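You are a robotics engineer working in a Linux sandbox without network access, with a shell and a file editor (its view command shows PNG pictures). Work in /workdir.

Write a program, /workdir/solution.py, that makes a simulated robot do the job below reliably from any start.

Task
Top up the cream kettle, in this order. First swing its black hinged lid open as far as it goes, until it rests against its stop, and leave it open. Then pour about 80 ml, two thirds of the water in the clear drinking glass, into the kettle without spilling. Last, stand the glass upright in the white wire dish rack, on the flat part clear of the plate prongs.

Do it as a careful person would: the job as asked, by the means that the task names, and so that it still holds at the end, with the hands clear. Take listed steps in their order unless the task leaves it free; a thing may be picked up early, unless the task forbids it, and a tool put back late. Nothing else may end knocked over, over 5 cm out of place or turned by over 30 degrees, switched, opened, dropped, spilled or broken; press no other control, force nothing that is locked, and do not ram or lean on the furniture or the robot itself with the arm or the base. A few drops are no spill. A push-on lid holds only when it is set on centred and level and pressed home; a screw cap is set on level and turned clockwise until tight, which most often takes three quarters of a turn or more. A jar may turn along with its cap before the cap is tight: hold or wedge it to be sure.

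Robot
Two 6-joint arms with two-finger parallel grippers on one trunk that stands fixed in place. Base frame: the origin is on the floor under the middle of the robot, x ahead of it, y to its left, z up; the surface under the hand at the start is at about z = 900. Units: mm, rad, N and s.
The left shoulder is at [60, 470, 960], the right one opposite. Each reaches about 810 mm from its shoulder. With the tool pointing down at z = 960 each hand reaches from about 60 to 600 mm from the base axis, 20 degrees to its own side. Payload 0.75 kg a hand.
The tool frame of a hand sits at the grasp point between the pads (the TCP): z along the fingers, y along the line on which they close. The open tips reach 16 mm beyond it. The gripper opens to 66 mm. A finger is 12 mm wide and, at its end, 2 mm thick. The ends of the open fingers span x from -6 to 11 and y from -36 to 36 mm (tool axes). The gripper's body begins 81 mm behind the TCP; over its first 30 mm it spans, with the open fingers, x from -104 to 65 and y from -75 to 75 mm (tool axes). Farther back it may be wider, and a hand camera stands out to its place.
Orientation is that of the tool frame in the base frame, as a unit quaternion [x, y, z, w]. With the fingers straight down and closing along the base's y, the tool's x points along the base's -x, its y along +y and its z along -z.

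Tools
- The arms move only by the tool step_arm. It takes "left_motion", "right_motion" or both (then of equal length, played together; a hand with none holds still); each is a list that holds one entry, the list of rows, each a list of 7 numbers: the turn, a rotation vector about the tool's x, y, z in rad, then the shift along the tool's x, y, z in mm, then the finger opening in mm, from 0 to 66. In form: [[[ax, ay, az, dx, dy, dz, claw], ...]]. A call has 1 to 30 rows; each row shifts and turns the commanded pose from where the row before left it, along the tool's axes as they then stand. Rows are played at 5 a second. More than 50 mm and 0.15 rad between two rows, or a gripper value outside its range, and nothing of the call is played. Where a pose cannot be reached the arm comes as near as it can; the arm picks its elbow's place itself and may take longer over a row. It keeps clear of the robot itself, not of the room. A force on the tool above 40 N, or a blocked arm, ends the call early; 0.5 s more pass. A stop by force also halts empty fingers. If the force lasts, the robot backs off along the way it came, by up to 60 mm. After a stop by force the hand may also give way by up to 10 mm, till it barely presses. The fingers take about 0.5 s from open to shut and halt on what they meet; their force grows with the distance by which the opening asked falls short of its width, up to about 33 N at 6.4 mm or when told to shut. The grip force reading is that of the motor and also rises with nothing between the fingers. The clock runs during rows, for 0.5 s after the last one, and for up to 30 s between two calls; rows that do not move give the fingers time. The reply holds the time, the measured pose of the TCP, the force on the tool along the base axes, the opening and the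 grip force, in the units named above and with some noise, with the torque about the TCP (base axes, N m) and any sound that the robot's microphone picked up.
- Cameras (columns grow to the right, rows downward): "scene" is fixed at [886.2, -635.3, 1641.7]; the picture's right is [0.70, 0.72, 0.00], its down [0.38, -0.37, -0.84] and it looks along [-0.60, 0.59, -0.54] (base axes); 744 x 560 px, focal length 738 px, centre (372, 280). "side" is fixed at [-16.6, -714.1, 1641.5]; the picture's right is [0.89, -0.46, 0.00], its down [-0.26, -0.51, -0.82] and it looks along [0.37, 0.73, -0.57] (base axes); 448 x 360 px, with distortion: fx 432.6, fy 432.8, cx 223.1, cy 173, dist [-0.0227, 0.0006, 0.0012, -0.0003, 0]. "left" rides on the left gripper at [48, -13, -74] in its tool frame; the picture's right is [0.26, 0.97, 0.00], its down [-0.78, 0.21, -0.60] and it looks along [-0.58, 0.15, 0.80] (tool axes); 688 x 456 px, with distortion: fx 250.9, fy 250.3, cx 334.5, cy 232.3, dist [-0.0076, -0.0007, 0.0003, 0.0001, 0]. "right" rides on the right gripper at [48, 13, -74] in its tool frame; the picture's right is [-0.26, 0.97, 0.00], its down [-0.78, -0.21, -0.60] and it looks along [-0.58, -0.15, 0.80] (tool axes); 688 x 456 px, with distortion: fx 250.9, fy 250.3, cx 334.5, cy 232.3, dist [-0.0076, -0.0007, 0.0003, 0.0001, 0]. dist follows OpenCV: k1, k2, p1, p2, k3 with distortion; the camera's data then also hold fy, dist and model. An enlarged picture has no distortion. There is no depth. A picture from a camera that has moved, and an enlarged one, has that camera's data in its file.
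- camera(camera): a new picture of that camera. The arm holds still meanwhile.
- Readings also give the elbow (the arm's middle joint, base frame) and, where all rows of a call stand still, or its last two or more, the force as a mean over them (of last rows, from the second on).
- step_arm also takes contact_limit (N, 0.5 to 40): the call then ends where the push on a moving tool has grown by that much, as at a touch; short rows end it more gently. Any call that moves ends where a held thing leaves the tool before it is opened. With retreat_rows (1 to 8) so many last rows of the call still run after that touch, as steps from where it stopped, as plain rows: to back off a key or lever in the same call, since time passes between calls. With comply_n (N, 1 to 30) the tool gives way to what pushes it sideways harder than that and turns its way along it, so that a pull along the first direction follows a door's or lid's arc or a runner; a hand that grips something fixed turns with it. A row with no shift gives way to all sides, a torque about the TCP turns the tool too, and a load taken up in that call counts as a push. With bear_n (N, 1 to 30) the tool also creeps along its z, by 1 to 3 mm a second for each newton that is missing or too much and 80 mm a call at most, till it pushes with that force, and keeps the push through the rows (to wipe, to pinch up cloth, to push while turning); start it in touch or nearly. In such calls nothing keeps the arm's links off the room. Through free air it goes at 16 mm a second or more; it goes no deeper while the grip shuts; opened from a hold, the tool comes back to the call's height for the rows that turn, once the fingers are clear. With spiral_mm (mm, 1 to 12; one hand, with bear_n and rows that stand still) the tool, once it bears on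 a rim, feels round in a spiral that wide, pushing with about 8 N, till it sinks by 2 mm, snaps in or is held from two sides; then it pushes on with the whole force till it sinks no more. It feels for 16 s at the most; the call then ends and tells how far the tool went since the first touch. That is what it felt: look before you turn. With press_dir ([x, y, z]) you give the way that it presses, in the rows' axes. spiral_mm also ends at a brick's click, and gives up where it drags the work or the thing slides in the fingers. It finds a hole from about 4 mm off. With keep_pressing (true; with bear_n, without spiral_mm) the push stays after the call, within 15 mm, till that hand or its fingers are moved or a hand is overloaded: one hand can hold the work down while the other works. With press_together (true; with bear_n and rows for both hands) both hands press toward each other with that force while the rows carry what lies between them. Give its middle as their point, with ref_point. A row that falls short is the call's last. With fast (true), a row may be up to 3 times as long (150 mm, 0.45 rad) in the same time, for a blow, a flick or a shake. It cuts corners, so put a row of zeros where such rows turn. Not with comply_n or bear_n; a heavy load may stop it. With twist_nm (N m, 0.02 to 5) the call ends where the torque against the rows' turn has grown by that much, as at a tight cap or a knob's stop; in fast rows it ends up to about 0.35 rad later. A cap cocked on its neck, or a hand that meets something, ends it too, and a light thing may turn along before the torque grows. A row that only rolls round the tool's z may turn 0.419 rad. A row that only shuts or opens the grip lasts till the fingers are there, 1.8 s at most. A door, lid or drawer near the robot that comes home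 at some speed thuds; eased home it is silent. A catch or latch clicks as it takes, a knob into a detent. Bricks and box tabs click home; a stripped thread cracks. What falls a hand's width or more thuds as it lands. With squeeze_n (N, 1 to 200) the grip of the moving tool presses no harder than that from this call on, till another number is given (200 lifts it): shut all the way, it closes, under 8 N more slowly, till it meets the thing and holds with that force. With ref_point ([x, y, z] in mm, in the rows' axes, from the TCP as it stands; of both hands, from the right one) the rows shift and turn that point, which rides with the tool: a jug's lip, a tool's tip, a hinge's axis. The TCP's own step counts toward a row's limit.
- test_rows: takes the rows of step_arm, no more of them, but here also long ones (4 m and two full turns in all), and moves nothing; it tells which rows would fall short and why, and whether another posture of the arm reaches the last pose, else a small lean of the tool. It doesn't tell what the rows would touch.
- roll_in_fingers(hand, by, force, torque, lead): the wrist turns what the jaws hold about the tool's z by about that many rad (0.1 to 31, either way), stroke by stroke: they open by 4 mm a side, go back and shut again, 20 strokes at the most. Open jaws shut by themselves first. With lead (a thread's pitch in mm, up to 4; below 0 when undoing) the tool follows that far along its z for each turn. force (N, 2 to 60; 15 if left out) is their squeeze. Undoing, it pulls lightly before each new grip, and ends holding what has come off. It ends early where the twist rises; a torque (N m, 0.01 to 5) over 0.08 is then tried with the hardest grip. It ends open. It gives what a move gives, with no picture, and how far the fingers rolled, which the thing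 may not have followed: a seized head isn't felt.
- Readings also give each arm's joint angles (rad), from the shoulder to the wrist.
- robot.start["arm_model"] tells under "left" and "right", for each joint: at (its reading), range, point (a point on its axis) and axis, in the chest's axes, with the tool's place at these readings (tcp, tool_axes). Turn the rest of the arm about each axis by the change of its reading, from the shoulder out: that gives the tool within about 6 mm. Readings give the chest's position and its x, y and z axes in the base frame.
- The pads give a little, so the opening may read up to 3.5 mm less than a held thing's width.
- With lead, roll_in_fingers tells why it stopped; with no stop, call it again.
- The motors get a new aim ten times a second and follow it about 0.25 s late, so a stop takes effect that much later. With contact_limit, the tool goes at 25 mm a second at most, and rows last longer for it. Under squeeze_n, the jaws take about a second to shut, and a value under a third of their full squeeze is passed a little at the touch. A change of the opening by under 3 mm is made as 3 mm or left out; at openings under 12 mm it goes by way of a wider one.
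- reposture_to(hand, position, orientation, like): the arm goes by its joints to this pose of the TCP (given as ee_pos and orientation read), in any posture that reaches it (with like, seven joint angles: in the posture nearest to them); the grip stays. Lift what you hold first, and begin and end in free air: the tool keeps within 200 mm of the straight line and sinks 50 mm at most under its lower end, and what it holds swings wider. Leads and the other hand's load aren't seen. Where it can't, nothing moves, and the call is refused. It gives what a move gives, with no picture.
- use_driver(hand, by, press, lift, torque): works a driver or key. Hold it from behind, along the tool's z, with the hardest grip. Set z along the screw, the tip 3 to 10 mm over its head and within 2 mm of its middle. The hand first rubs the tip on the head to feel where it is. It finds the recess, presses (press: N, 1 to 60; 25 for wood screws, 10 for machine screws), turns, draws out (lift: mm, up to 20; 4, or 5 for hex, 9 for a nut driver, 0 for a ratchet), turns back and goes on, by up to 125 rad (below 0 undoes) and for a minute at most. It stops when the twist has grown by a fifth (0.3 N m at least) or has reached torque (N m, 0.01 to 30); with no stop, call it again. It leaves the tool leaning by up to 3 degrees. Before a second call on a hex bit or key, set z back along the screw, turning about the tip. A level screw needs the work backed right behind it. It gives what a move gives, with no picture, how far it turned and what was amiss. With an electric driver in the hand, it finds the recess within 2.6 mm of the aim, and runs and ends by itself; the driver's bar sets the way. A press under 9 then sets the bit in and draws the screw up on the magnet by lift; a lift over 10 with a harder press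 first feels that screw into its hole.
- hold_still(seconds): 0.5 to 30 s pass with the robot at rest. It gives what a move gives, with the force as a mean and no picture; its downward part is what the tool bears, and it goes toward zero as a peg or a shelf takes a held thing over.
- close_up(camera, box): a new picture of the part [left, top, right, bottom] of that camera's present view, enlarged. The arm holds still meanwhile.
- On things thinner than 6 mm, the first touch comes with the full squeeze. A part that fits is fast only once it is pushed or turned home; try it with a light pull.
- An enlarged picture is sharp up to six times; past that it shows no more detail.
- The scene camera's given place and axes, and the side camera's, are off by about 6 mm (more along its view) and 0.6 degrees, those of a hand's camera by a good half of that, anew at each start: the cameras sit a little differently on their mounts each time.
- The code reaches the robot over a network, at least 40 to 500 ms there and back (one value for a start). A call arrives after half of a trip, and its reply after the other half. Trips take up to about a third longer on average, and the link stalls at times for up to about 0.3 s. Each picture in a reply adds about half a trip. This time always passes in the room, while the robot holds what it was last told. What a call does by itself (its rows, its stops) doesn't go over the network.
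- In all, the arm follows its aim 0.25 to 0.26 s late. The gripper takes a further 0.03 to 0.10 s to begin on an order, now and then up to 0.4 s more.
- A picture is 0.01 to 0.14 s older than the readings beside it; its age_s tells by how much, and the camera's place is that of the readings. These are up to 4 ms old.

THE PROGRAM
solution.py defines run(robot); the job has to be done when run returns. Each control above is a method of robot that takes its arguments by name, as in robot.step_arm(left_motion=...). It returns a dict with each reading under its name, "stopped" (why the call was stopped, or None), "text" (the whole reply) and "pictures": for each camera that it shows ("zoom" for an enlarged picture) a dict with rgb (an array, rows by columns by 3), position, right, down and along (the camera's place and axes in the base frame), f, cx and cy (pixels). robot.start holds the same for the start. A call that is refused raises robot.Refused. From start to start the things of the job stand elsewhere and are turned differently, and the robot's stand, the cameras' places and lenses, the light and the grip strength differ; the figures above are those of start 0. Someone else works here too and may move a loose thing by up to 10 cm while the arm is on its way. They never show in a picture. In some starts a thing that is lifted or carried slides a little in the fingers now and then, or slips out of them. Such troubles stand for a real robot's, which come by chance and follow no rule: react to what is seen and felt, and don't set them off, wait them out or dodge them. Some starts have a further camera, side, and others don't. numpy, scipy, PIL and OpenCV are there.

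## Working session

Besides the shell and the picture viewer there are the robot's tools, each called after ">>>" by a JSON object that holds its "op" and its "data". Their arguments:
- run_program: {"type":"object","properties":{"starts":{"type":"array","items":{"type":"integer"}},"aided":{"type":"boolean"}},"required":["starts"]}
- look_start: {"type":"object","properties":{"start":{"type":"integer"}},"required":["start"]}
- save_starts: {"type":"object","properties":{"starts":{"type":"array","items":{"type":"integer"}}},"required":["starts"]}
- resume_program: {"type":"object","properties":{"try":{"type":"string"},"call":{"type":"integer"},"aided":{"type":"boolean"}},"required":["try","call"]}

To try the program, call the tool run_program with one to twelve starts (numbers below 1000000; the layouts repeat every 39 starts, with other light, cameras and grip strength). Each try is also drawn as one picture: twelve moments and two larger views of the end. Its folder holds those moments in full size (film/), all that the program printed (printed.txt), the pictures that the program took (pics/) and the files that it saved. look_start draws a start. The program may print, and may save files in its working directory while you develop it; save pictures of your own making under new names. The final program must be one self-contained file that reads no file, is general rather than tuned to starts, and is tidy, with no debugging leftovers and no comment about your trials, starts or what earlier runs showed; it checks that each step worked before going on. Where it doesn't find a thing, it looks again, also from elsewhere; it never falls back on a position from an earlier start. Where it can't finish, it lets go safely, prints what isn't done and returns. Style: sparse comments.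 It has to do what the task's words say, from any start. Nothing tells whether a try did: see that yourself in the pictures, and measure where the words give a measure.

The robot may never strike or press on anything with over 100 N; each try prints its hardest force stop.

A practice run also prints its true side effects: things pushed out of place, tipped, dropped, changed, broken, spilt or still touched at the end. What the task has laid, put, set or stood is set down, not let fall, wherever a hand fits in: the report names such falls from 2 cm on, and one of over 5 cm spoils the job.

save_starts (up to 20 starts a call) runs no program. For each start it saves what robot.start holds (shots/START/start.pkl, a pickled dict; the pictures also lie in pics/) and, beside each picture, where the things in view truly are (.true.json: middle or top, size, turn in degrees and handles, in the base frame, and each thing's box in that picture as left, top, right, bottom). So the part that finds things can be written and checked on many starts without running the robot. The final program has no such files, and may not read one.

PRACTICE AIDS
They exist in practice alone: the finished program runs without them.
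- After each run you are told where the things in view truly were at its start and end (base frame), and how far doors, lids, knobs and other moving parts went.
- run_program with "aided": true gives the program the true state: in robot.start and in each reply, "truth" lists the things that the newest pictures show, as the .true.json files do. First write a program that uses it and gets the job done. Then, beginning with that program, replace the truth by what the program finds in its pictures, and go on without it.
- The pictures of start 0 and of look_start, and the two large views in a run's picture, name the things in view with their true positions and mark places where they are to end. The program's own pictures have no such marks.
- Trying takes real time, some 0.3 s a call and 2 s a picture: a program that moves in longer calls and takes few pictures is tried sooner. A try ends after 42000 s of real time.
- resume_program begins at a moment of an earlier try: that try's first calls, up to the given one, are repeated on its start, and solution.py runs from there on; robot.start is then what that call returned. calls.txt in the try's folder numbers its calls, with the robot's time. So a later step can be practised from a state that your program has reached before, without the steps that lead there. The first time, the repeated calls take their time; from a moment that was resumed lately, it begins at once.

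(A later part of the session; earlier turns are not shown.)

```bash
cd /workdir; cat src/7_job.py
```

```text
# ---------------------------------------------------------------- the job

THINGS = ("rack", "kettle", "lid", "glass", "fingers")
SHAPE = {"kettle": "body", "rack": "rack", "glass": "glass"}  # what a search goes by
WANTED_ML, WANTED_SHARE, LEEWAY_ML = 80.0, 2 / 3, 15.0
PIVOT, SLIDE = np.r_[rad([1, 4, 0]), 0, 0, 0], np.r_[rad([0.7, 6, 0]), 3, 0.5, 14]  # how the glass may move in the fingers
SEARCH_POSTURES = [("left", [-0.71, -0.43, 1.29, 0.12, 1.9, -0.1]), ("right", [0.77, -0.35, 1.26, 0.09, 1.75, -0.15]),
                   ("left", [-0.9, -0.1, 0.95, 0.1, 1.9, 0.3]), ("left", [-0.3, -0.35, 1.2, 0, 1.9, -0.3]),
                   ("right", [1.1, -0.1, 0.95, 0, 1.85, 0])]


class Job(Rig):
    def __init__(self, robot):
        super().__init__(robot)
        self.fixed = [camera for camera in ("scene", "side") if camera in robot.start["pictures"]]
        self.votes, self.spots = 0, []  # where the counter is bare, and where the glass may be set down
        self.doubts = set()  # what has to be searched for before the job goes on
        self.full = None  # the water in the glass before any was poured

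    # ------------------------------------------------------------ looking

    def observe(self, view, names=THINGS):
        """Take in a picture; returns the things that it shows where they were thought to be."""
        world = self.world
        present = world.known | {"body"} | ({"fingers"} if view.camera in self.arms and view.camera != world.hand else set())
        names = [name for name in names if name in present]
        if view.camera in self.arms:
            world.loosen(view.camera, 0.06 * SPREADS[view.camera])
        while names:
            fitted, shares = world.fitted(view, names)
            names = [name for name in shares if shares[name] > ENOUGH[name]]
            if len(names) == len(shares):
                self.world = fitted
                break
        return names

    def middle(self, name):
        if name == "held":
            return place(self.tool(self.world.hand) @ self.world.load(), 56 * EZ[None])[0]
        return self.world.pose(name)[:3, 3] + {"kettle": 140, "glass": 56, "rack": 60}[name] * EZ

    def close_up(self, camera, name):
        return self.shoot(camera, self.middle(name), {"kettle": 190, "rack": 260}.get(name, 80))

    def look_from(self, side, name, roll=0.0):
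        """Bring a hand's camera over a thing; returns the picture, or None if it can't get there."""
        distance, pitch = (150, 58) if name == "glass" else (240, 42)
        point = self.middle(name)
        q = plan_lookout(self.world, side, self.arms[side].q, point, distance, rad(pitch), roll)
        if q is None:
            return None
        self.travel(side, q)
        return self.shoot(side)

    def still_there(self, name, side):
        """Whether the hand's camera or a fixed one shows the thing at its known place."""
        if name in self.observe(self.shoot(side)):
            return True
        return any(name in self.observe(self.close_up(camera, name)) for camera in self.fixed)

    def confirm(self, name, side):
        if not self.still_there(name, side):
            self.doubts.add(name)
            raise Trouble(f"the {name} is not where it was")

    def sighted(self, name, cameras):
        """The world with a thing where these cameras show it near its last place, or None."""
        world = self.world.copy()
        world.forget(name)
        return located(world, [self.shoot(camera) for camera in cameras], SHAPE[name], world[name][2], world.pose(name)[:3, 3])

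    def route(self, side, goal):
        """Before a way past the kettle is planned, see that nobody has moved it."""
        if {"kettle", "lid"} <= self.world.known and "kettle" not in self.doubts:
            now = self.sighted("kettle", self.fixed)
            if now is not None and norm(now["kettle"][:2] - self.world["kettle"][:2]) > 25:
                self.confirm("kettle", side)
        return super().route(side, goal)

    def search_views(self, missing):
        """Lists of pictures of the counter from ever more places, enlarged where the glass may be."""
        views = [self.shoot("scene")]
        self.world.reset("scene")
        self.observe(views[0])
        for side, posture in SEARCH_POSTURES:
            if side != self.world.hand:
                self.park(OTHER[side])
                self.travel(side, np.array(posture))
                views = views[:1] + views[1:][-1:] + [self.shoot(side)]
                self.observe(views[-1])
                yield views
                for view in views[-1], views[0]:
                    for spot in likely_spots(self.world, view, "glass", 0, 2) if missing == ["glass"] else []:
                        yield [self.shoot(camera, spot + 56 * EZ, 110) for camera in (side, "scene")]

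    def find(self, *names):
        """Search the counter for things."""
        missing = list(names)
        self.world.forget(*names, *(["lid"] if "kettle" in names else []))
        if "glass" in names:
            self.world.floor = COUNTER
        for views in self.search_views(missing):
            for name in list(missing):
                for turn in rad([0, 180, 90, 270]) if name == "rack" else [0]:
                    world = located(self.world, views, SHAPE[name], turn)
                    if world is not None:
                        self.world = world
                        missing.remove(name)
                        break
            if not missing:
                break
        else:
            raise Trouble("could not find the " + " and the ".join(missing))
        if "kettle" in names and not self.study_kettle(views[-1:]):
            raise Trouble("what was taken for the kettle is something else")

    def find_again(self, name):
        """Look for a moved thing near its old place before any arm stirs; failing that, lift the hands and search."""
        self.doubts.add(name)
        self.world.forget(name, *(["lid"] if name == "kettle" else []))
        world = self.sighted(name, [*self.fixed, *self.arms])
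        self.world = world or self.world
        if world is None or name == "kettle" and not self.study_kettle([]):
            for side in self.arms:
                self.rise(side)
            self.find(name)
        self.doubts.discard(name)

    def study_kettle(self, views):
        """Look from both sides to tell how the kettle's handle and lid stand; returns whether it is the kettle."""
        for side in self.arms:
            if side != self.world.hand:
                self.park(OTHER[side])
                for roll in (0.5, -0.5):
                    view = self.look_from(side, "kettle", roll)
                    if view is not None:
                        self.observe(view, ["rack", "body", "glass", "fingers"])
                        views.append(view)
        views.append(self.close_up("scene", "kettle"))
        self.world["kettle"][2] = best_angle(self.world, views, "kettle", rad(np.arange(0, 360, 5)), ["ends"])
        self.world.loosen("kettle", [0.5, 0.5, 0.06])
        if sum(bool(self.observe(view, ["kettle"])) for view in views[::-1]) < len(views) / 2:
            self.world.forget("kettle")
            return False
        self.read_lid(views)
        self.chart(views)
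        return True

    def read_lid(self, views):
        self.world.reset("lid", best_angle(self.world, views, "lid", rad(np.arange(0, 91, 3)), ["lid"]), [0.03])
        for view in views:
            self.observe(view, ["lid"])
        angle = self.world["lid"][0]
        self.world.reset("lid", np.clip(angle, 0, LID_OPEN if angle > rad(15) else rad(1.5)))  # a low lid drops shut

    def inspect_glass(self, side):
        """Look at the glass from above, searching for it if it is gone; returns the views that show it."""
        for _ in range(3):
            if "glass" not in self.world.known:
                self.find("glass")
            self.world.loosen("glass", [2, 2])
            for eye in (side, OTHER[side]):
                self.park(OTHER[eye])
                whole = self.look_from(eye, "glass")
                if whole is not None:
                    self.observe(whole)
                    near, far = (self.close_up(camera, "glass") for camera in (eye, "scene"))
                    if self.observe(near, ["glass"]):
                        views = [near, far] if self.observe(far, ["glass"]) else [near]
                        self.chart([whole, *map(self.shoot, self.fixed)])
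                        self.park(OTHER[side])
                        return views
                    break
            self.world.known.discard("glass")
        raise Trouble("could not get a clear view of the glass")

    def chart(self, views):
        self.votes = np.clip(self.votes, -2, 2) + sum(bare_votes(self.world, view) for view in views)
        self.spots = bare_spots(self.world, self.votes)

    def water(self):
        """How much water the standing glass holds."""
        readings = []
        for _ in range(3):
            readings += [water_level(self.world, view) for view in self.inspect_glass("left")]
            level, clarity = max(readings, key=lambda reading: reading[1])
            if clarity > 0.3:
                return volume_below(np.mean([z for z, c in readings if c > 0.6 * clarity and abs(z - level) < 4]) * EZ, 0)
        raise Trouble("could not see the water in the glass")

    # ------------------------------------------------------------ handling

    def park(self, side):
        arm = self.arms[side]
        if side != self.world.hand and self.miss(side, arm.home) > 20:
            self.travel(side, arm.home)

    def rise(self, side):
        """Lift an empty hand that is over the counter straight up, toward a height that clears the open lid."""
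        arm, tool = self.arms[side], self.tool(side)
        if side != self.world.hand and self.miss(side, arm.home) > 20 and tool[2, 3] < LID_TOP + 50:
            q = self.world.joints(side, shift(np.linspace(0, LID_TOP + 60 - tool[2, 3], 15)[:, None] * EZ) @ tool)
            self.go(side, np.vstack([arm.q, q[np.logical_and.accumulate((joint_room(q) > 0.05) & (strain(q) < 12))]]), CARRY)

    def back_off(self, side, distance):
        self.glide(side, [self.tool(side) @ shift(-distance * EZ)], 2 * SLOW)

    def reach(self, side, pose, within=1.2):
        self.glide(side, [pose], SLOW)
        self.settle(side, pose, within)

    def press_on(self, side, direction, limit):
        """Move in short steps until something stops the tool; returns whether it did."""
        start = self.tool(side)
        gone = 0.0
        for sent in np.arange(4, limit + 1, 4.0):
            self.glide(side, [shift(sent * direction) @ start], SLOW, False)
            before, gone = gone, (self.tool(side) - start)[:3, 3] @ direction
            if gone - before < 1.8 and sent - gone > 4.5:
                return True
        return False

    # ------------------------------------------------------------ the lid

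    def open_lid(self):
        if not self.lid_is_open():
            self.doubts.add("lid")
            self.swing_lid()
            self.review_lid()
            if not self.lid_is_open():
                raise Trouble("the lid did not stay open")
        self.confirm_lid()

    def confirm_lid(self):
        views = [self.close_up(camera, "kettle") for camera in self.fixed]
        fits = any(self.world.fitted(view, ["kettle", "lid"])[1].get("lid", 0) > ENOUGH["lid"] for view in views)
        if not fits and best_angle(self.world, views, "lid", [LID_OPEN, 0], ["lid"]) == 0:
            self.doubts.add("lid")
            raise Trouble("the lid is no longer seen to be open")

    def lid_is_open(self):
        return self.world["lid"][0] > LID_OPEN - rad(7)

    def review_lid(self):
        for side in ("right", "left"):
            self.park(side)
            self.grip(side, OPEN)
        self.world.known.discard("lid")
        self.world.loosen("kettle", [3, 3, 0.04])
        views = [self.close_up("scene", "kettle"), self.look_from("left", "kettle")]
        views = [view for view in views if view is not None]
        if sum("kettle" in self.observe(view) for view in views):
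            self.read_lid(views)
        else:
            self.find_again("kettle")
        self.doubts -= {"kettle", "lid"}

    def swing_lid(self):
        """One hand holds the kettle down by its rim while the other takes the knob over."""
        plan = plan_opening(self.world)[1]
        if plan is None:
            raise Trouble("the knob is out of reach")
        side, grip, share, rest = plan
        helper, arm = OTHER[side], self.arms[side]

        def over_rim(height):
            return shift(height * EZ) @ self.world.pose("kettle") @ rest

        def at_knob(angle, back=0):
            return knob_path(self.world, grip, share, angle) @ shift(-back * EZ)

        self.park(side)
        arm.claw, self.arms[helper].claw = KNOB_GAP, 0.0
        self.travel(helper, self.world.joints(helper, over_rim(60)))
        self.confirm("kettle", helper)
        try:
            self.reach(helper, over_rim(12))
            shut = self.world["lid"][0]
            self.travel(side, self.world.joints(side, at_knob(shut, 90)))
            self.confirm("kettle", side)
            if not self.press_on(helper, -EZ, 36):
                raise Trouble("the rim was not felt")
            self.hold_down(helper)
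            self.world.loosen("kettle", [1.5, 1.5, 0.015])
            self.reach(side, at_knob(shut, 35))
            self.confirm("kettle", side)
            try:
                self.reach(side, at_knob(shut), 2)
                self.relax(side)
                if not 18 < self.grip(side, 0.0) < 27:
                    raise Trouble("the fingers missed the knob")
                self.pull_knob(side, at_knob, shut)
            finally:
                self.relax(side)
                self.grip(side, 38.0)
                self.back_off(side, 60)
        finally:
            self.relax(helper)
            self.glide(helper, [shift(30 * EZ) @ self.tool(helper)], SLOW)
            self.park(side)

    def hold_down(self, side):
        arm = self.arms[side]
        q = arm.q
        for force in (13, 16, 19, 22):
            self.bear(side, q, [-force * EZ] * 2)
            if norm(arm.force) > 30:
                break

    def pull_knob(self, side, at_knob, shut):
        arm = self.arms[side]

        def swung():
            x, _, z = place(inv(self.world.pose("kettle")) @ self.tool(side), 6 * EZ[None])[0] - HINGE
            return np.arctan2(z, -x)

        def check():
            if arm.opening < 14:
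                raise Trouble("the knob slipped out of the fingers")

        start, q = swung(), arm.q
        upward = self.world.pose("kettle")[:3, :3] @ unit([0.2, 0, 1])
        for pull in np.arange(7, 33, 2.5):
            self.bear(side, q, [pull * upward] * 2)
            check()
            if swung() - start > rad(4):
                break
        else:
            raise Trouble("the lid's catch does not give")
        self.relax(side)
        angle, drags = shut + swung() - start, []
        for sent in rad([25, 45, 60, 70, 76, 79, 82, 85, 88, 91, 94]):
            if sent > angle:
                self.glide(side, at_knob(np.linspace(angle, sent, 4)[1:]), SLOW, False)
                check()
                before, angle = angle, shut + swung() - start
                self.world.reset("lid", min(angle, LID_OPEN))
                drags.append(-arm.force @ self.world.pose("kettle")[:3, 0])
                if angle > rad(77) and (angle - before < rad(1.3) or drags[-1] > max(drags[-4:-1], default=np.inf) + 4):
                    break
        self.world.reset("lid", LID_OPEN)

    # ------------------------------------------------------------ the glass

    def take(self, side, grips):
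        """Pick the glass up with the best of these grips."""
        arm, doubted = self.arms[side], None
        for _ in range(6):
            self.inspect_glass(side)
            self.confirm("kettle", side)
            spot = self.world.pose("glass")[:3, 3]
            plan = plan_take(self.world, side, spot, grips)[1]
            if plan is None:
                raise Trouble(f"the {side} hand can't reach the glass")
            grip, stand = plan

            def at_glass(back):
                return shift(self.world.pose("glass")[:3, 3] - spot) @ stand @ grip @ shift(-back * EZ)

            # Where the low view is no good, a second look from above that finds the glass unmoved has to do.
            trusted = doubted is not None and norm(spot - doubted) < 4
            arm.claw = OPEN
            self.travel(side, self.world.joints(side, at_glass(100)))
            for back in (50, 0):
                if not self.still_there("glass", side) and not trusted:
                    doubted = spot
                    break
                self.reach(side, at_glass(back), 1.2 if back else 2)
            else:
                if self.lift(side, at_glass(0), grip):
                    self.confirm("kettle", side)
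                    return
            self.glide(side, [at_glass(100)], 2 * SLOW)
        raise Trouble("could not pick up the glass")

    def lift(self, side, pose, grip):
        """Close the fingers on the glass and raise it; if it does not come along as gripped, let it stand."""
        world = self.world
        if self.miss(side, world.joints(side, pose)) > 4:
            return False
        self.relax(side)
        if 47 < self.grip(side, 0.0) < 62:
            world.hand, world.grip, self.arms[side].payload = side, inv(grip), 0.25
            world.reset("held")
            world.known.discard("glass")
            self.glide(side, [shift(35 * EZ) @ pose], SLOW)
            if self.check_hold(side) < 10:
                return True
            self.press_on(side, -EZ, 65)
        self.drop_hold(side)
        return False

    def drop_hold(self, side):
        """Open the fingers; the glass is taken to stand below where it was held."""
        world, arm = self.world, self.arms[side]
        if world.hand == side:
            world.reset("glass", self.middle("held")[:2], [3, 3])
            world.known.discard("held")
            world.hand, world.grip, arm.payload = None, None, 0.0
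            world.floor = COUNTER + RACK_FLOOR * (abs(self.place_in_rack()) < RACK_RAILS[0][:2]).all()
        self.relax(side)
        self.grip(side, OPEN)

    def place_in_rack(self):
        return (inv(self.world.pose("rack")) @ self.world.pose("glass"))[:2, 3]

    def check_hold(self, side):
        """See how the glass now lies in the fingers; returns how far it has slid since it was gripped."""
        if self.arms[side].opening < 45:
            raise Trouble("the glass slipped out of the fingers")
        self.world.loosen("held", SPREADS["held"])
        views = [self.close_up(camera, "held") for camera in self.fixed] + [self.shoot(side)]
        trials = [held_in(self.world, views, 0.15)]
        for spread, bonus in ((PIVOT, 0.12), (SLIDE, 0)):
            loose = self.world.copy()
            loose.loosen("held", spread)
            trials += [held_in(loose, views[k:] + views[:k], bonus) for k in range(len(views))]
        self.world = max(trials, key=lambda trial: trial[0])[1]
        return norm(self.world["held"][3:])

    def carry(self, side, pose):
        """Bring the held glass to a pose; once it is up, see that it has not slid before taking it over anything."""
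        load = self.world.load()
        way = self.route(side, self.world.joints(side, pose @ inv(load)))
        self.go(side, way[:12], CARRY)
        self.check_hold(side)
        if norm((self.world.load() - load)[:3, 3]) > 8:
            self.travel(side, self.world.joints(side, pose @ inv(self.world.load())))
        else:
            self.go(side, way[12:], CARRY)

    def stand_glass(self, side, path, in_rack):
        """Lower the glass along poses of it, the last of which is just above the floor, and let go of it."""
        def tools():
            return path() @ inv(self.world.load())

        self.carry(side, path()[0])
        self.check_hold(side)
        if in_rack:
            self.confirm("rack", side)
        else:
            self.observe(self.shoot(side))
        try:
            self.glide(side, tools(), 1.5 * SLOW)
            self.check_hold(side)
            self.settle(side, tools()[-1])
            if not self.press_on(side, -EZ, 55):
                raise Trouble("the glass found nothing to stand on")
        except Trouble:
            above = tools()[tools()[:, 2, 3] > self.tool(side)[2, 3]]
            if len(above) and self.arms[side].opening > 45:
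                self.glide(side, above[::-1], SLOW)
            raise
        self.drop_hold(side)
        self.back_off(side, 55 if in_rack else 95)

    def set_down(self, side, next_user=()):
        """Stand the glass on the counter, where the next hand can take it."""
        grips = [(0, inv(self.world.load()))]
        spot = plan_spot(self.world, self.spots, [(side, grips), *next_user])[1]
        if spot is None:
            spot = plan_spot(self.world, self.spots, [(side, grips)])[1]
        if spot is None:
            raise Trouble("no place to stand the glass")
        stand = plan_take(self.world, side, spot, grips)[1][1]
        self.stand_glass(side, lambda: shift(np.array([[45], [10]]) * EZ) @ stand, in_rack=False)

    def fetch(self, purpose, sides):
        """Pick the glass up with the hand that suits the purpose best, passing it on if that hand can't reach it."""
        if "glass" not in self.world.known:
            self.inspect_glass("left")
        world, spot = self.world, self.world.pose("glass")[:3, 3]
        grips = {side: grip_options(world, side, purpose) for side in sides}
        direct = [(plan_take(world, side, spot, grips[side])[0] + 3 * (side == "right"), side, None) for side in sides]
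        cost, side, relay = cheapest(direct)
        for user in sides:
            if grips[user] and cheapest(grips[user])[0] + 20 < cost:
                for mover in SHOULDER:
                    extra, plan = plan_take(world, mover, spot, CARRY_GRIPS)
                    if plan is not None:
                        users = [(mover, [(0, plan[0])]), (user, grips[user])]
                        total = 10 + 0.5 * extra + plan_spot(world, self.spots, users)[0]
                        cost, side, relay = cheapest([(cost, side, relay), (total, user, users[0])])
        if cost == np.inf:
            self.doubts.add("kettle")
            raise Trouble("no arm can bring the glass there")
        if relay is not None:
            self.take(*relay)
            self.set_down(relay[0], [(side, grips[side])])
        self.take(side, grips[side])
        return side

    def top_up(self):
        self.open_lid()
        left = self.water()
        self.full = self.full or left
        keep = self.full - (WANTED_ML + WANTED_SHARE * self.full) / 2
        if left > keep + LEEWAY_ML:
            motion = pouring_tilts(left, keep)
            side = self.fetch(motion, list(SHOULDER))
            self.pour(side, *motion)
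            self.set_down(side, [("left", grip_options(self.world, "left", "rack"))])
            left = self.water()
        print(f"Poured {self.full - left:.0f} of {self.full:.0f} ml" + ", which is too much" * bool(left < keep - LEEWAY_ML))
        if left > keep + LEEWAY_ML:
            raise Trouble("too little water ran out")

    def pour(self, side, onset, tilts):
        pour = cheapest(plan_pour(self.world, side, self.world.load(), onset, tilts, 1.5))[1]
        if pour is None:
            raise Trouble("no way to tilt the glass over the kettle")

        def tools(tilts):
            return pour_path(self.world, pour, tilts, onset) @ inv(self.world.load())

        def check():
            if self.check_hold(side) > 14:
                raise Trouble("the glass has slid in the fingers")
            self.confirm("kettle", side)
            self.confirm_lid()

        lean = np.linspace(0, tilts[0], 8)
        self.carry(side, pour_path(self.world, pour, lean, onset)[0])
        check()
        try:
            self.glide(side, tools(lean), CARRY)
            check()
            self.settle(side, tools(tilts)[0], 2.5)
            self.follow(side, self.world.joints(side, tools(tilts[1:])))
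        finally:
            if self.arms[side].opening > 45:
                now = np.arccos(min((self.tool(side) @ self.world.load())[2, 2], 1))
                self.glide(side, tools(np.linspace(now, 0, 8)[1:]), CARRY)

    def rack_glass(self):
        if self.world.floor == COUNTER:
            self.fetch("rack", ["left"])
            berth = cheapest(plan_berth(self.world, self.world.load(), -1))[1]
            if berth is None:
                raise Trouble("no way into the rack")
            self.stand_glass("left", lambda: rack_path(self.world, berth, np.array([130, 100, 70, 40, 10.0])), in_rack=True)
        self.world.loosen("glass", [3, 3])
        if not self.still_there("glass", "left"):
            self.inspect_glass("left")
        self.park("left")
        if self.world.floor == COUNTER or self.place_in_rack()[0] > -GLASS_R.max():
            raise Trouble("the glass does not stand on the flat part of the rack")

    # ------------------------------------------------------------ the whole job

    def survey(self):
        views = {camera: self.view(camera, picture) for camera, picture in self.robot.start["pictures"].items()}
        for side in self.arms:
            self.observe(views[side], ["fingers"])
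        self.find("rack", "kettle", "glass")
        self.chart([views[camera] for camera in self.fixed])

    def regroup(self):
        """After a mishap: see where things are, stand the glass down if it is still held, and clear the hands."""
        side = self.world.hand
        if side is not None and self.grip(side, 0.0) < 45:
            self.glide(side, [shift(40 * EZ) @ self.tool(side)], SLOW)
            self.drop_hold(side)
            self.park(side)
        for name in ("kettle", "rack"):
            if name in self.doubts:
                self.find_again(name)
        if self.world.hand is not None:
            self.set_down(side)
        if "lid" in self.doubts:
            self.review_lid()
        for side in self.arms:
            self.park(side)

    def persist(self, step, tries=6):
        """Repeat a step until it has worked; returns whether it did."""
        for attempt in range(tries):
            try:
                if attempt:
                    self.regroup()
                step()
                return True
            except (Trouble, self.robot.Refused, np.linalg.LinAlgError) as trouble:
                print("Setback:", trouble)
        return False


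def run(robot):
    job = Job(robot)
    steps = [("find the kettle, the glass and the rack", job.survey), ("open the kettle's lid", job.open_lid),
             ("pour the water", job.top_up), ("stand the glass in the rack", job.rack_glass),
             ("leave the lid open", job.open_lid)]
    while steps and job.persist(steps[0][1]):
        steps.pop(0)
    if steps:
        job.doubts.clear()
        job.persist(job.regroup, 2)
        print("Not done:", "; ".join(name for name, _ in steps))
```

```bash
cd /workdir; grep -n "left the tool" runs/034_start2003/calls.txt runs/034_start2006/calls.txt | cut -c1-300; echo; sed -n 236,330p runs/034_start2003/calls.txt | cut -c1-170
```

```text
236 437.3 s close_up
237 437.6 s camera
238 437.7 s camera
239 438.9 s camera
240 439.2 s camera
241 439.4 s camera
242 443.9 s step_arm
243 444.0 s camera
244 447.4 s step_arm
245 447.4 s camera
246 450.9 s step_arm
247 451.9 s step_arm
248 453.7 s step_arm
249 456.3 s step_arm
250 456.4 s close_up
251 456.5 s close_up
252 456.7 s camera
253 462.2 s camera
254 462.4 s close_up
255 463.3 s camera
256 463.4 s camera
257 465.2 s step_arm
258 466.0 s reposture_to
259 467.6 s step_arm
260 470.4 s step_arm
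261 471.3 s step_arm
262 473.4 s step_arm
263 473.5 s camera
264 473.6 s camera
265 480.1 s step_arm
266 488.7 s camera
267 488.8 s camera
268 493.2 s step_arm
269 493.3 s camera
270 493.9 s close_up
271 494.0 s close_up
272 494.4 s camera
273 494.9 s camera
274 495.1 s camera
275 498.8 s step_arm
276 498.9 s camera
277 500.8 s close_up
278 501.0 s close_up
279 501.6 s close_up
280 501.7 s close_up
281 502.8 s close_up
282 502.9 s close_up
283 503.5 s close_up
284 503.6 s close_up
285 504.2 s camera
286 504.4 s camera
287 507.9 s step_arm
288 507.9 s camera
289 508.1 s camera
290 509.4 s reposture_to
291 513.2 s step_arm
292 513.2 s camera
293 515.8 s close_up
294 516.0 s close_up
295 516.6 s close_up
296 516.8 s close_up
297 517.9 s close_up
298 518.0 s close_up
299 518.7 s close_up
300 518.9 s close_up
301 519.6 s camera
302 519.8 s camera
303 524.1 s step_arm
304 524.2 s camera
305 524.3 s camera
306 529.1 s step_arm
307 529.1 s camera
308 531.9 s close_up
309 532.0 s close_up
310 532.6 s close_up
311 532.7 s close_up
312 534.0 s close_up
313 534.1 s close_up
314 535.0 s close_up
315 535.1 s close_up
316 535.9 s camera
317 536.0 s camera
318 540.5 s step_arm
319 540.6 s camera
320 543.0 s close_up
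321 543.2 s close_up
322 543.8 s close_up
323 543.9 s close_up
324 545.0 s close_up
325 545.1 s close_up
326 545.9 s close_up
327 546.2 s close_up
328 547.1 s camera
329 547.3 s camera
330 550.4 s step_arm
```

```bash
cd /workdir; sed -n 180,206p runs/034_start2006/calls.txt | cut -c1-200; cat dev/p.py; grep -n "RACK_GRIPS" -A4 src/5_plan.py | head -60
```

```text
180 361.8 s camera
181 362.4 s camera
182 362.9 s camera
183 365.6 s step_arm
184 365.9 s camera
185 369.6 s step_arm
186 371.0 s step_arm
187 372.3 s step_arm
188 373.7 s step_arm
189 374.0 s camera
190 377.8 s step_arm
191 379.1 s step_arm
192 381.1 s step_arm
193 383.8 s step_arm
194 384.1 s close_up
195 384.6 s close_up
196 385.0 s camera
197 391.1 s camera
198 391.7 s camera
199 392.1 s camera
200 396.0 s step_arm
201 397.2 s reposture_to
202 399.0 s step_arm
203 402.1 s step_arm
204 403.2 s step_arm
205 405.5 s step_arm
206 405.8 s camera
# usage: p.py run cols width n n n...   (n = picture number in order, from 1)
import sys,glob; from mont import mont
fs=[f for f in sorted(glob.glob(f'/workdir/runs/{sys.argv[1]}/pics/*.png')) if '/000_' not in f]
mont([fs[int(n)-1] for n in sys.argv[4:]],'/workdir/dev/v.png',int(sys.argv[2]),int(sys.argv[3]))
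196:RACK_GRIPS = glass_grips([(70, 55), (65, 55), (60, 56), (60, 63), (55, 63), (68, 70), (50, 70), (65, 78), (58, 80),
197-                          (55, 86), (48, 90)], 1.3)
198-
199-
200-def plan_stand(world, side, spot, grip):
--
273:        options = [(cost + cheapest(plan_berth(world, inv(grip), 3.5))[0], grip) for cost, grip in RACK_GRIPS]
274-    else:
275-        options = [(cost + cheapest(plan_pour(world, side, inv(grip), *purpose, 5.5))[0], grip) for cost, grip in POUR_GRIPS]
276-    return [option for option in options if option[0] < np.inf]
277-
```

```bash
cd /workdir; ls runs/034_start2003/pics | grep png | sed -n '150,215p' | tr '\n' ' '; echo; echo; ls runs/034_start2006/pics | grep png | sed -n '110,160p' | tr '\n' ' '; cat dev/mont.py; ls runs/034_start2003 runs/034_start2003/film
```

```text
304_side.png 306_left.png 307_zoom.png 308_zoom.png 309_zoom.png 310_zoom.png 311_zoom.png 312_zoom.png 313_zoom.png 314_zoom.png 315_scene.png 316_side.png 318_scene.png 319_side.png 322_right.png 323_zoom.png 324_zoom.png 325_zoom.png 326_zoom.png 327_zoom.png 328_zoom.png 329_zoom.png 330_zoom.png 331_scene.png 332_side.png 334_scene.png 335_side.png 337_left.png 338_zoom.png 339_zoom.png 340_zoom.png 341_zoom.png 342_zoom.png 343_zoom.png 344_zoom.png 345_zoom.png 346_scene.png 347_side.png 349_left.png 350_zoom.png 351_zoom.png 352_zoom.png 353_zoom.png 354_zoom.png 355_zoom.png 356_zoom.png 357_zoom.png 358_scene.png 359_side.png 361_scene.png 362_side.png 364_right.png 365_zoom.png 366_zoom.png 367_zoom.png 368_zoom.png 369_zoom.png 370_zoom.png 371_zoom.png 372_zoom.png 373_scene.png 374_side.png 376_scene.png 377_scene.png 378_side.png 380_left.png 

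227_scene.png 228_side.png 235_scene.png 236_side.png 238_scene.png 239_side.png 241_left.png 242_zoom.png 243_zoom.png 244_scene.png 245_scene.png 246_side.png 248_left.png 249_zoom.png 250_zoom.png 251_zoom.png 252_zoom.png 253_zoom.png 254_zoom.png 255_zoom.png 256_zoom.png 257_scene.png 258_side.png 260_scene.png 261_side.png 264_right.png 265_zoom.png 266_zoom.png 267_zoom.png 268_zoom.png 269_zoom.png 270_zoom.png 271_zoom.png 272_zoom.png 273_scene.png 274_side.png 276_scene.png 277_side.png 279_left.png 280_zoom.png 281_zoom.png 282_zoom.png 283_zoom.png 284_zoom.png 285_zoom.png 286_zoom.png 287_zoom.png 288_scene.png 289_side.png 291_scene.png 292_side.png import sys
from PIL import Image
def mont(files,out,cols=3,w=None):
    ims=[Image.open(f).convert('RGB') if isinstance(f,str) else Image.fromarray(f) for f in files]
    if w: ims=[i.resize((w,int(i.height*w/i.width)),Image.LANCZOS) for i in ims]
    W=max(i.width for i in ims);H=max(i.height for i in ims)
    rows=(len(ims)+cols-1)//cols
    m=Image.new('RGB',(W*min(cols,len(ims)),H*rows))
    for k,i in enumerate(ims): m.paste(i,((k%cols)*W,(k//cols)*H))
    m.save(out)
if __name__=='__main__':
    mont(sys.argv[4:],sys.argv[1],int(sys.argv[2]),int(sys.argv[3]) or None)
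runs/034_start2003:
calls.txt
film
film.png
pics
printed.txt
solution.py

runs/034_start2003/film:
00_0s.png
01_196s.png
02_489s.png
03_597s.png
04_646s.png
05_704s.png
06_765s.png
07_790s.png
08_819s.png
09_845s.png
10_875s.png
11_907s.png
```

```bash
cd /workdir; ls runs/034_start2003/pics | grep png | sed -n '105,135p' | tr '\n' ' '; echo; echo; ls runs/034_start2006/pics | grep png | sed -n '88,112p' | tr '\n' ' '
```

```text
226_right.png 230_zoom.png 231_zoom.png 232_right.png 233_right.png 235_zoom.png 236_zoom.png 237_right.png 248_scene.png 249_side.png 252_scene.png 253_side.png 255_left.png 256_zoom.png 257_zoom.png 258_scene.png 259_side.png 260_scene.png 261_side.png 263_left.png 264_zoom.png 265_zoom.png 266_scene.png 267_side.png 268_left.png 269_scene.png 270_side.png 272_left.png 274_left.png 279_zoom.png 280_zoom.png 

192_side.png 195_left.png 196_zoom.png 197_zoom.png 198_scene.png 199_side.png 200_scene.png 201_side.png 203_left.png 204_zoom.png 205_zoom.png 206_scene.png 207_side.png 208_left.png 209_scene.png 210_side.png 212_left.png 217_left.png 223_zoom.png 224_zoom.png 225_left.png 226_left.png 227_scene.png 228_side.png 235_scene.png 
```

```bash
cd /workdir; ls runs/034_start2003/pics | grep png | sed -n '135,146p' | tr '\n' ' '; cd dev; P=../runs/034_start2003/pics; Q=../runs/034_start2006/pics; python mont.py v.png 3 520 $P/279_zoom.png $P/280_zoom.png $P/281_left.png $Q/223_zoom.png $Q/224_zoom.png $Q/225_left.png $Q/226_left.png $Q/227_scene.png $Q/235_scene.png
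```

```text
280_zoom.png 281_left.png 282_left.png 283_zoom.png 285_scene.png 286_side.png 293_scene.png 294_side.png 296_scene.png 297_side.png 299_left.png 300_zoom.png 
```

View /workdir/dev/v.png

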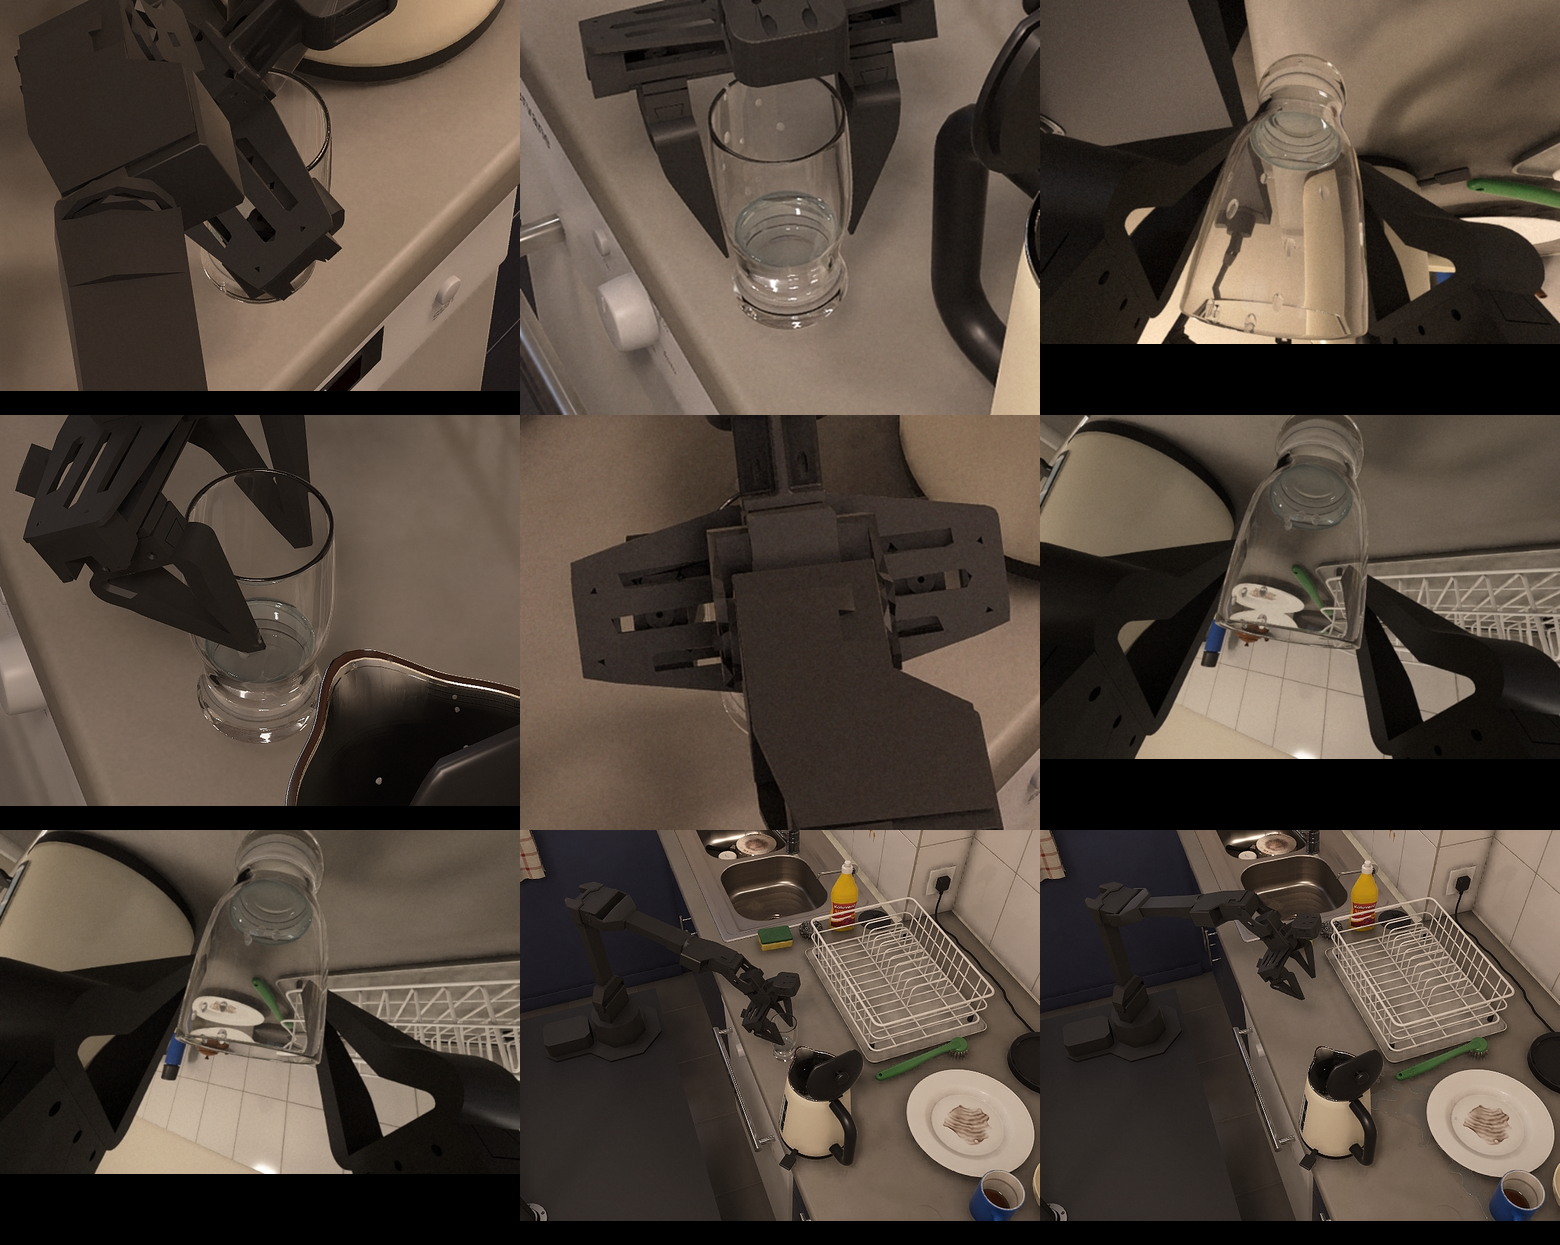

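```bash
cd /workdir/dev; P=../runs/034_start2003/pics; python mont.py v.png 3 600 $P/274_left.png $P/282_left.png $P/283_zoom.png $P/285_scene.png $P/286_side.png $P/293_scene.png; cat ../src/6_rig.py
```

```text
# ---------------------------------------------------------------- driving the robot

FREE, CARRY, SLOW = 30.0, 20.0, 7.0  # paces in mm a row
GIVE = rad([0.4, 0.33, 0.23, 1.25, 0.75, 1.0])  # of the joints, per N m
SAG = 0.4  # the share of the arm's weight that its motors don't make up for
SLACK, SLACK_UNDER_LOAD = rad([0.13, 0.52, 0.35, 0.12, 0.13, 0.12]), rad([0, 0.06, 0, 0, 0, 0])


class Arm:
    """Readings and command of one arm. Its joints sag and stick, so the command has to lead them."""

    def __init__(self, side, reply):
        self.side, self.claw = side, OPEN
        self.read(reply)
        self.command, self.in_step = self.pose, False
        self.mount = inv(self.pose) @ camera_pose(reply["pictures"][side])
        self.home = self.q
        self.trim, self.slack, self.payload = np.zeros(6), SLACK, 0.0

    def read(self, reply):
        self.angles, self.opening = reply[self.side + "_joint angles"], reply[self.side + "_gripper_width"]
        self.pose = shift(reply[self.side + "_ee_pos"])
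        self.pose[:3, :3] = Rotation.from_quat(reply[self.side + "_orientation"]).as_matrix()
        self.q, self.force = inverse(self.side, self.pose), np.array(reply[self.side + "_wrist_force"])

    def lead(self, q, push=0.0, force=(0, 0, 0)):
        """The command that brings the joints to q when they move in the directions `push`, and bears with a force."""
        elbow, wrist, tool = links(self.side, q + np.vstack([np.zeros(6), 1e-3 * np.eye(6)]))
        hand, tip = place(tool, np.array([[-10, 0, -120.0]]))[:, 0], tool[:, :3, 3]
        energy = 9.8 * (elbow + 0.9 * wrist + 1.1 * hand + self.payload * tip)[:, 2]
        weight, effort = energy[1:] - energy[0], (tip[1:] - tip[0]) @ force
        friction = push * (self.slack + SLACK_UNDER_LOAD * abs(weight))
        return forward(self.side, q + self.trim + GIVE * (effort + SAG * weight) + friction)

    def learn(self, error, push):
        self.trim = np.clip(self.trim + 0.5 * error, -0.03, 0.03)
        self.slack = np.clip(self.slack + 0.3 * error * push, 0.3 * SLACK, 2.5 * SLACK)


class Rig:
    """The robot together with what is known of its surroundings."""

    def __init__(self, robot):
        self.robot, self.world = robot, World()
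        self.arms = {side: Arm(side, robot.start) for side in SHOULDER}

    def read(self, reply):
        for arm in self.arms.values():
            arm.read(reply)
        return reply

    def tool(self, side):
        return self.world.tool(side, self.arms[side].q)

    def load(self, side):
        return self.world.load() if self.world.hand == side else None

    def play(self, side, commands):
        arm, rows = self.arms[side], []
        if not arm.in_step:
            self.resync(side)
        for command in commands:
            step = untwist(inv(arm.command) @ command)
            way = between(arm.command, command, 2 + int(max(norm(step[:3]) / 0.14, norm(step[3:]) / 45)))
            rows += [[*map(float, row), arm.claw] for row in untwist(inv(way[:-1]) @ way[1:])]
            arm.command = command
        for k in range(0, len(rows), 30):
            reply = self.read(self.robot.step_arm(**{side + "_motion": [rows[k:k + 30]]}))
            if reply["stopped"]:
                for each in self.arms.values():
                    each.command, each.in_step = each.pose, False
                raise Stopped(f"the {side} arm was stopped ({reply['stopped']})")

    def follow(self, side, path):
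        """Play joint angles, one set a row; returns the directions in which the joints last moved."""
        arm, commands = self.arms[side], []
        last, push = arm.q, np.zeros(6)
        for q in path:
            last, push = q, np.clip(push + (q - last) / rad(0.15), -1, 1)
            commands.append(arm.lead(q, push))
        self.play(side, commands)
        if self.miss(side, last) > 35:
            arm.command, arm.in_step = arm.pose, False
            raise Trouble(f"the {side} arm did not get where it was sent")
        return push

    def go(self, side, path, pace, learn=True):
        """Follow joint angles; a stop with the elbow nearly straight may be mere friction, so the move is taken up again."""
        arm, path = self.arms[side], np.atleast_2d(path)
        for tries_left in (3, 2, 1, 0):
            try:
                return self.sweep(side, np.vstack([arm.q, path]), pace, learn)
            except Stopped:
                if not tries_left or arm.q[2] > STRETCHED - rad(8):
                    raise
                path, pace = path[min(norm(path - arm.q).argmin() + 1, len(path) - 1):], min(pace / 2, SLOW)

    def sweep(self, side, path, pace, learn):
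        """Play a joint path, starting and ending softly."""
        arm = self.arms[side]
        poses = forward(side, path)
        steps = untwist(inv(poses[:-1]) @ poses[1:])
        length = np.r_[0, np.cumsum(np.maximum(norm(steps[:, 3:]), 260 * norm(steps[:, :3])) + 1e-6)]
        parts = int(np.ceil(1.5 * length[-1] / pace / 26))
        t = np.linspace(0, 1, 2 + int(1.5 * length[-1] / pace / parts))[1:]
        for k in range(parts):
            along = (k + np.r_[t * t * (3 - 2 * t), 1, 1]) / parts * length[-1]
            push = self.follow(side, vec(*[np.interp(along, length, c) for c in path.T]))
        error = path[-1] - arm.q
        if abs(error).max() > rad(2):
            arm.in_step = arm.in_step and not learn
        elif learn:
            arm.learn(error, push)

    def miss(self, side, q):
        error = untwist(inv(self.arms[side].pose) @ forward(side, q))
        return max(norm(error[3:]), 150 * norm(error[:3]))

    def glide(self, side, poses, pace, learn=True):
        """Move the tool straight from one true pose to the next."""
        self.go(side, self.world.joints(side, chain([self.tool(side), *poses], 5, between)[1:]), pace, learn)

    def settle(self, side, pose, within=1.2):
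        q = self.world.joints(side, pose)
        for _ in range(5):
            if self.miss(side, q) > within:
                self.go(side, q, SLOW)

    def resync(self, side):
        """Rows build on the robot's own last command; this makes it known again."""
        arm = self.arms[side]
        arm.trim, arm.in_step = np.zeros(6), True
        command = arm.lead(arm.q)
        with suppress(self.robot.Refused):
            self.read(self.robot.reposture_to(hand=side, position=command[:3, 3].tolist(), like=arm.angles,
                                              orientation=Rotation.from_matrix(command[:3, :3]).as_quat().tolist()))
            arm.command = command

    def route(self, side, goal):
        arm = self.arms[side]
        route = plan_route(self.world, side, arm.q, goal, arm.opening, self.load(side), self.arms[OTHER[side]])
        if route is None:
            raise Trouble(f"no free way for the {side} arm")
        return route

    def travel(self, side, goal):
        """Go to a posture through free air."""
        self.go(side, self.route(side, goal), FREE if self.world.hand != side else CARRY)
        if not self.arms[side].in_step:
            self.go(side, goal, SLOW)

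    def bear(self, side, q, forces):
        """Push from the posture q, with one force a row."""
        self.play(side, [self.arms[side].lead(q, force=force) for force in forces])

    def relax(self, side):
        self.bear(side, self.arms[side].q, np.zeros((2, 3)))

    def grip(self, side, claw):
        arm = self.arms[side]
        arm.claw = claw
        self.play(side, [arm.command if arm.in_step else arm.lead(arm.q)] * 5)
        return arm.opening

    def view(self, camera, picture):
        joints = {side: arm.q for side, arm in self.arms.items()}
        if camera in self.arms:
            joints[camera] = inverse(camera, camera_pose(picture) @ inv(self.arms[camera].mount))
        return View(camera, picture, joints, {side: arm.opening for side, arm in self.arms.items()})

    def shoot(self, camera, point=None, radius=None):
        """A new view, enlarged round a point if one is given."""
        if point is None:
            return self.view(camera, self.robot.camera(camera=camera)["pictures"][camera])
        whole = dict(self.robot.start["pictures"][camera])
        size = np.array(whole["rgb"].shape[1::-1])
        if camera in self.arms:
            eye = self.tool(camera) @ self.arms[camera].mount @ twist(self.world[camera + " lens"])
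        else:
            eye = camera_pose(whole) @ twist(self.world[camera])
        p = place(inv(eye), np.array([point]))[0]
        half = size * np.clip(whole["f"] * radius / max(p[2], 1) / size[1], 1 / 12, 1 / 2)
        middle = np.clip([whole["cx"], whole["cy"]] + whole["f"] * p[:2] / max(p[2], 1), half, size - half)
        box = [int(round(v)) for v in (*(middle - half), *(middle + half))]
        return self.view(camera, self.robot.close_up(camera=camera, box=box)["pictures"]["zoom"])
```

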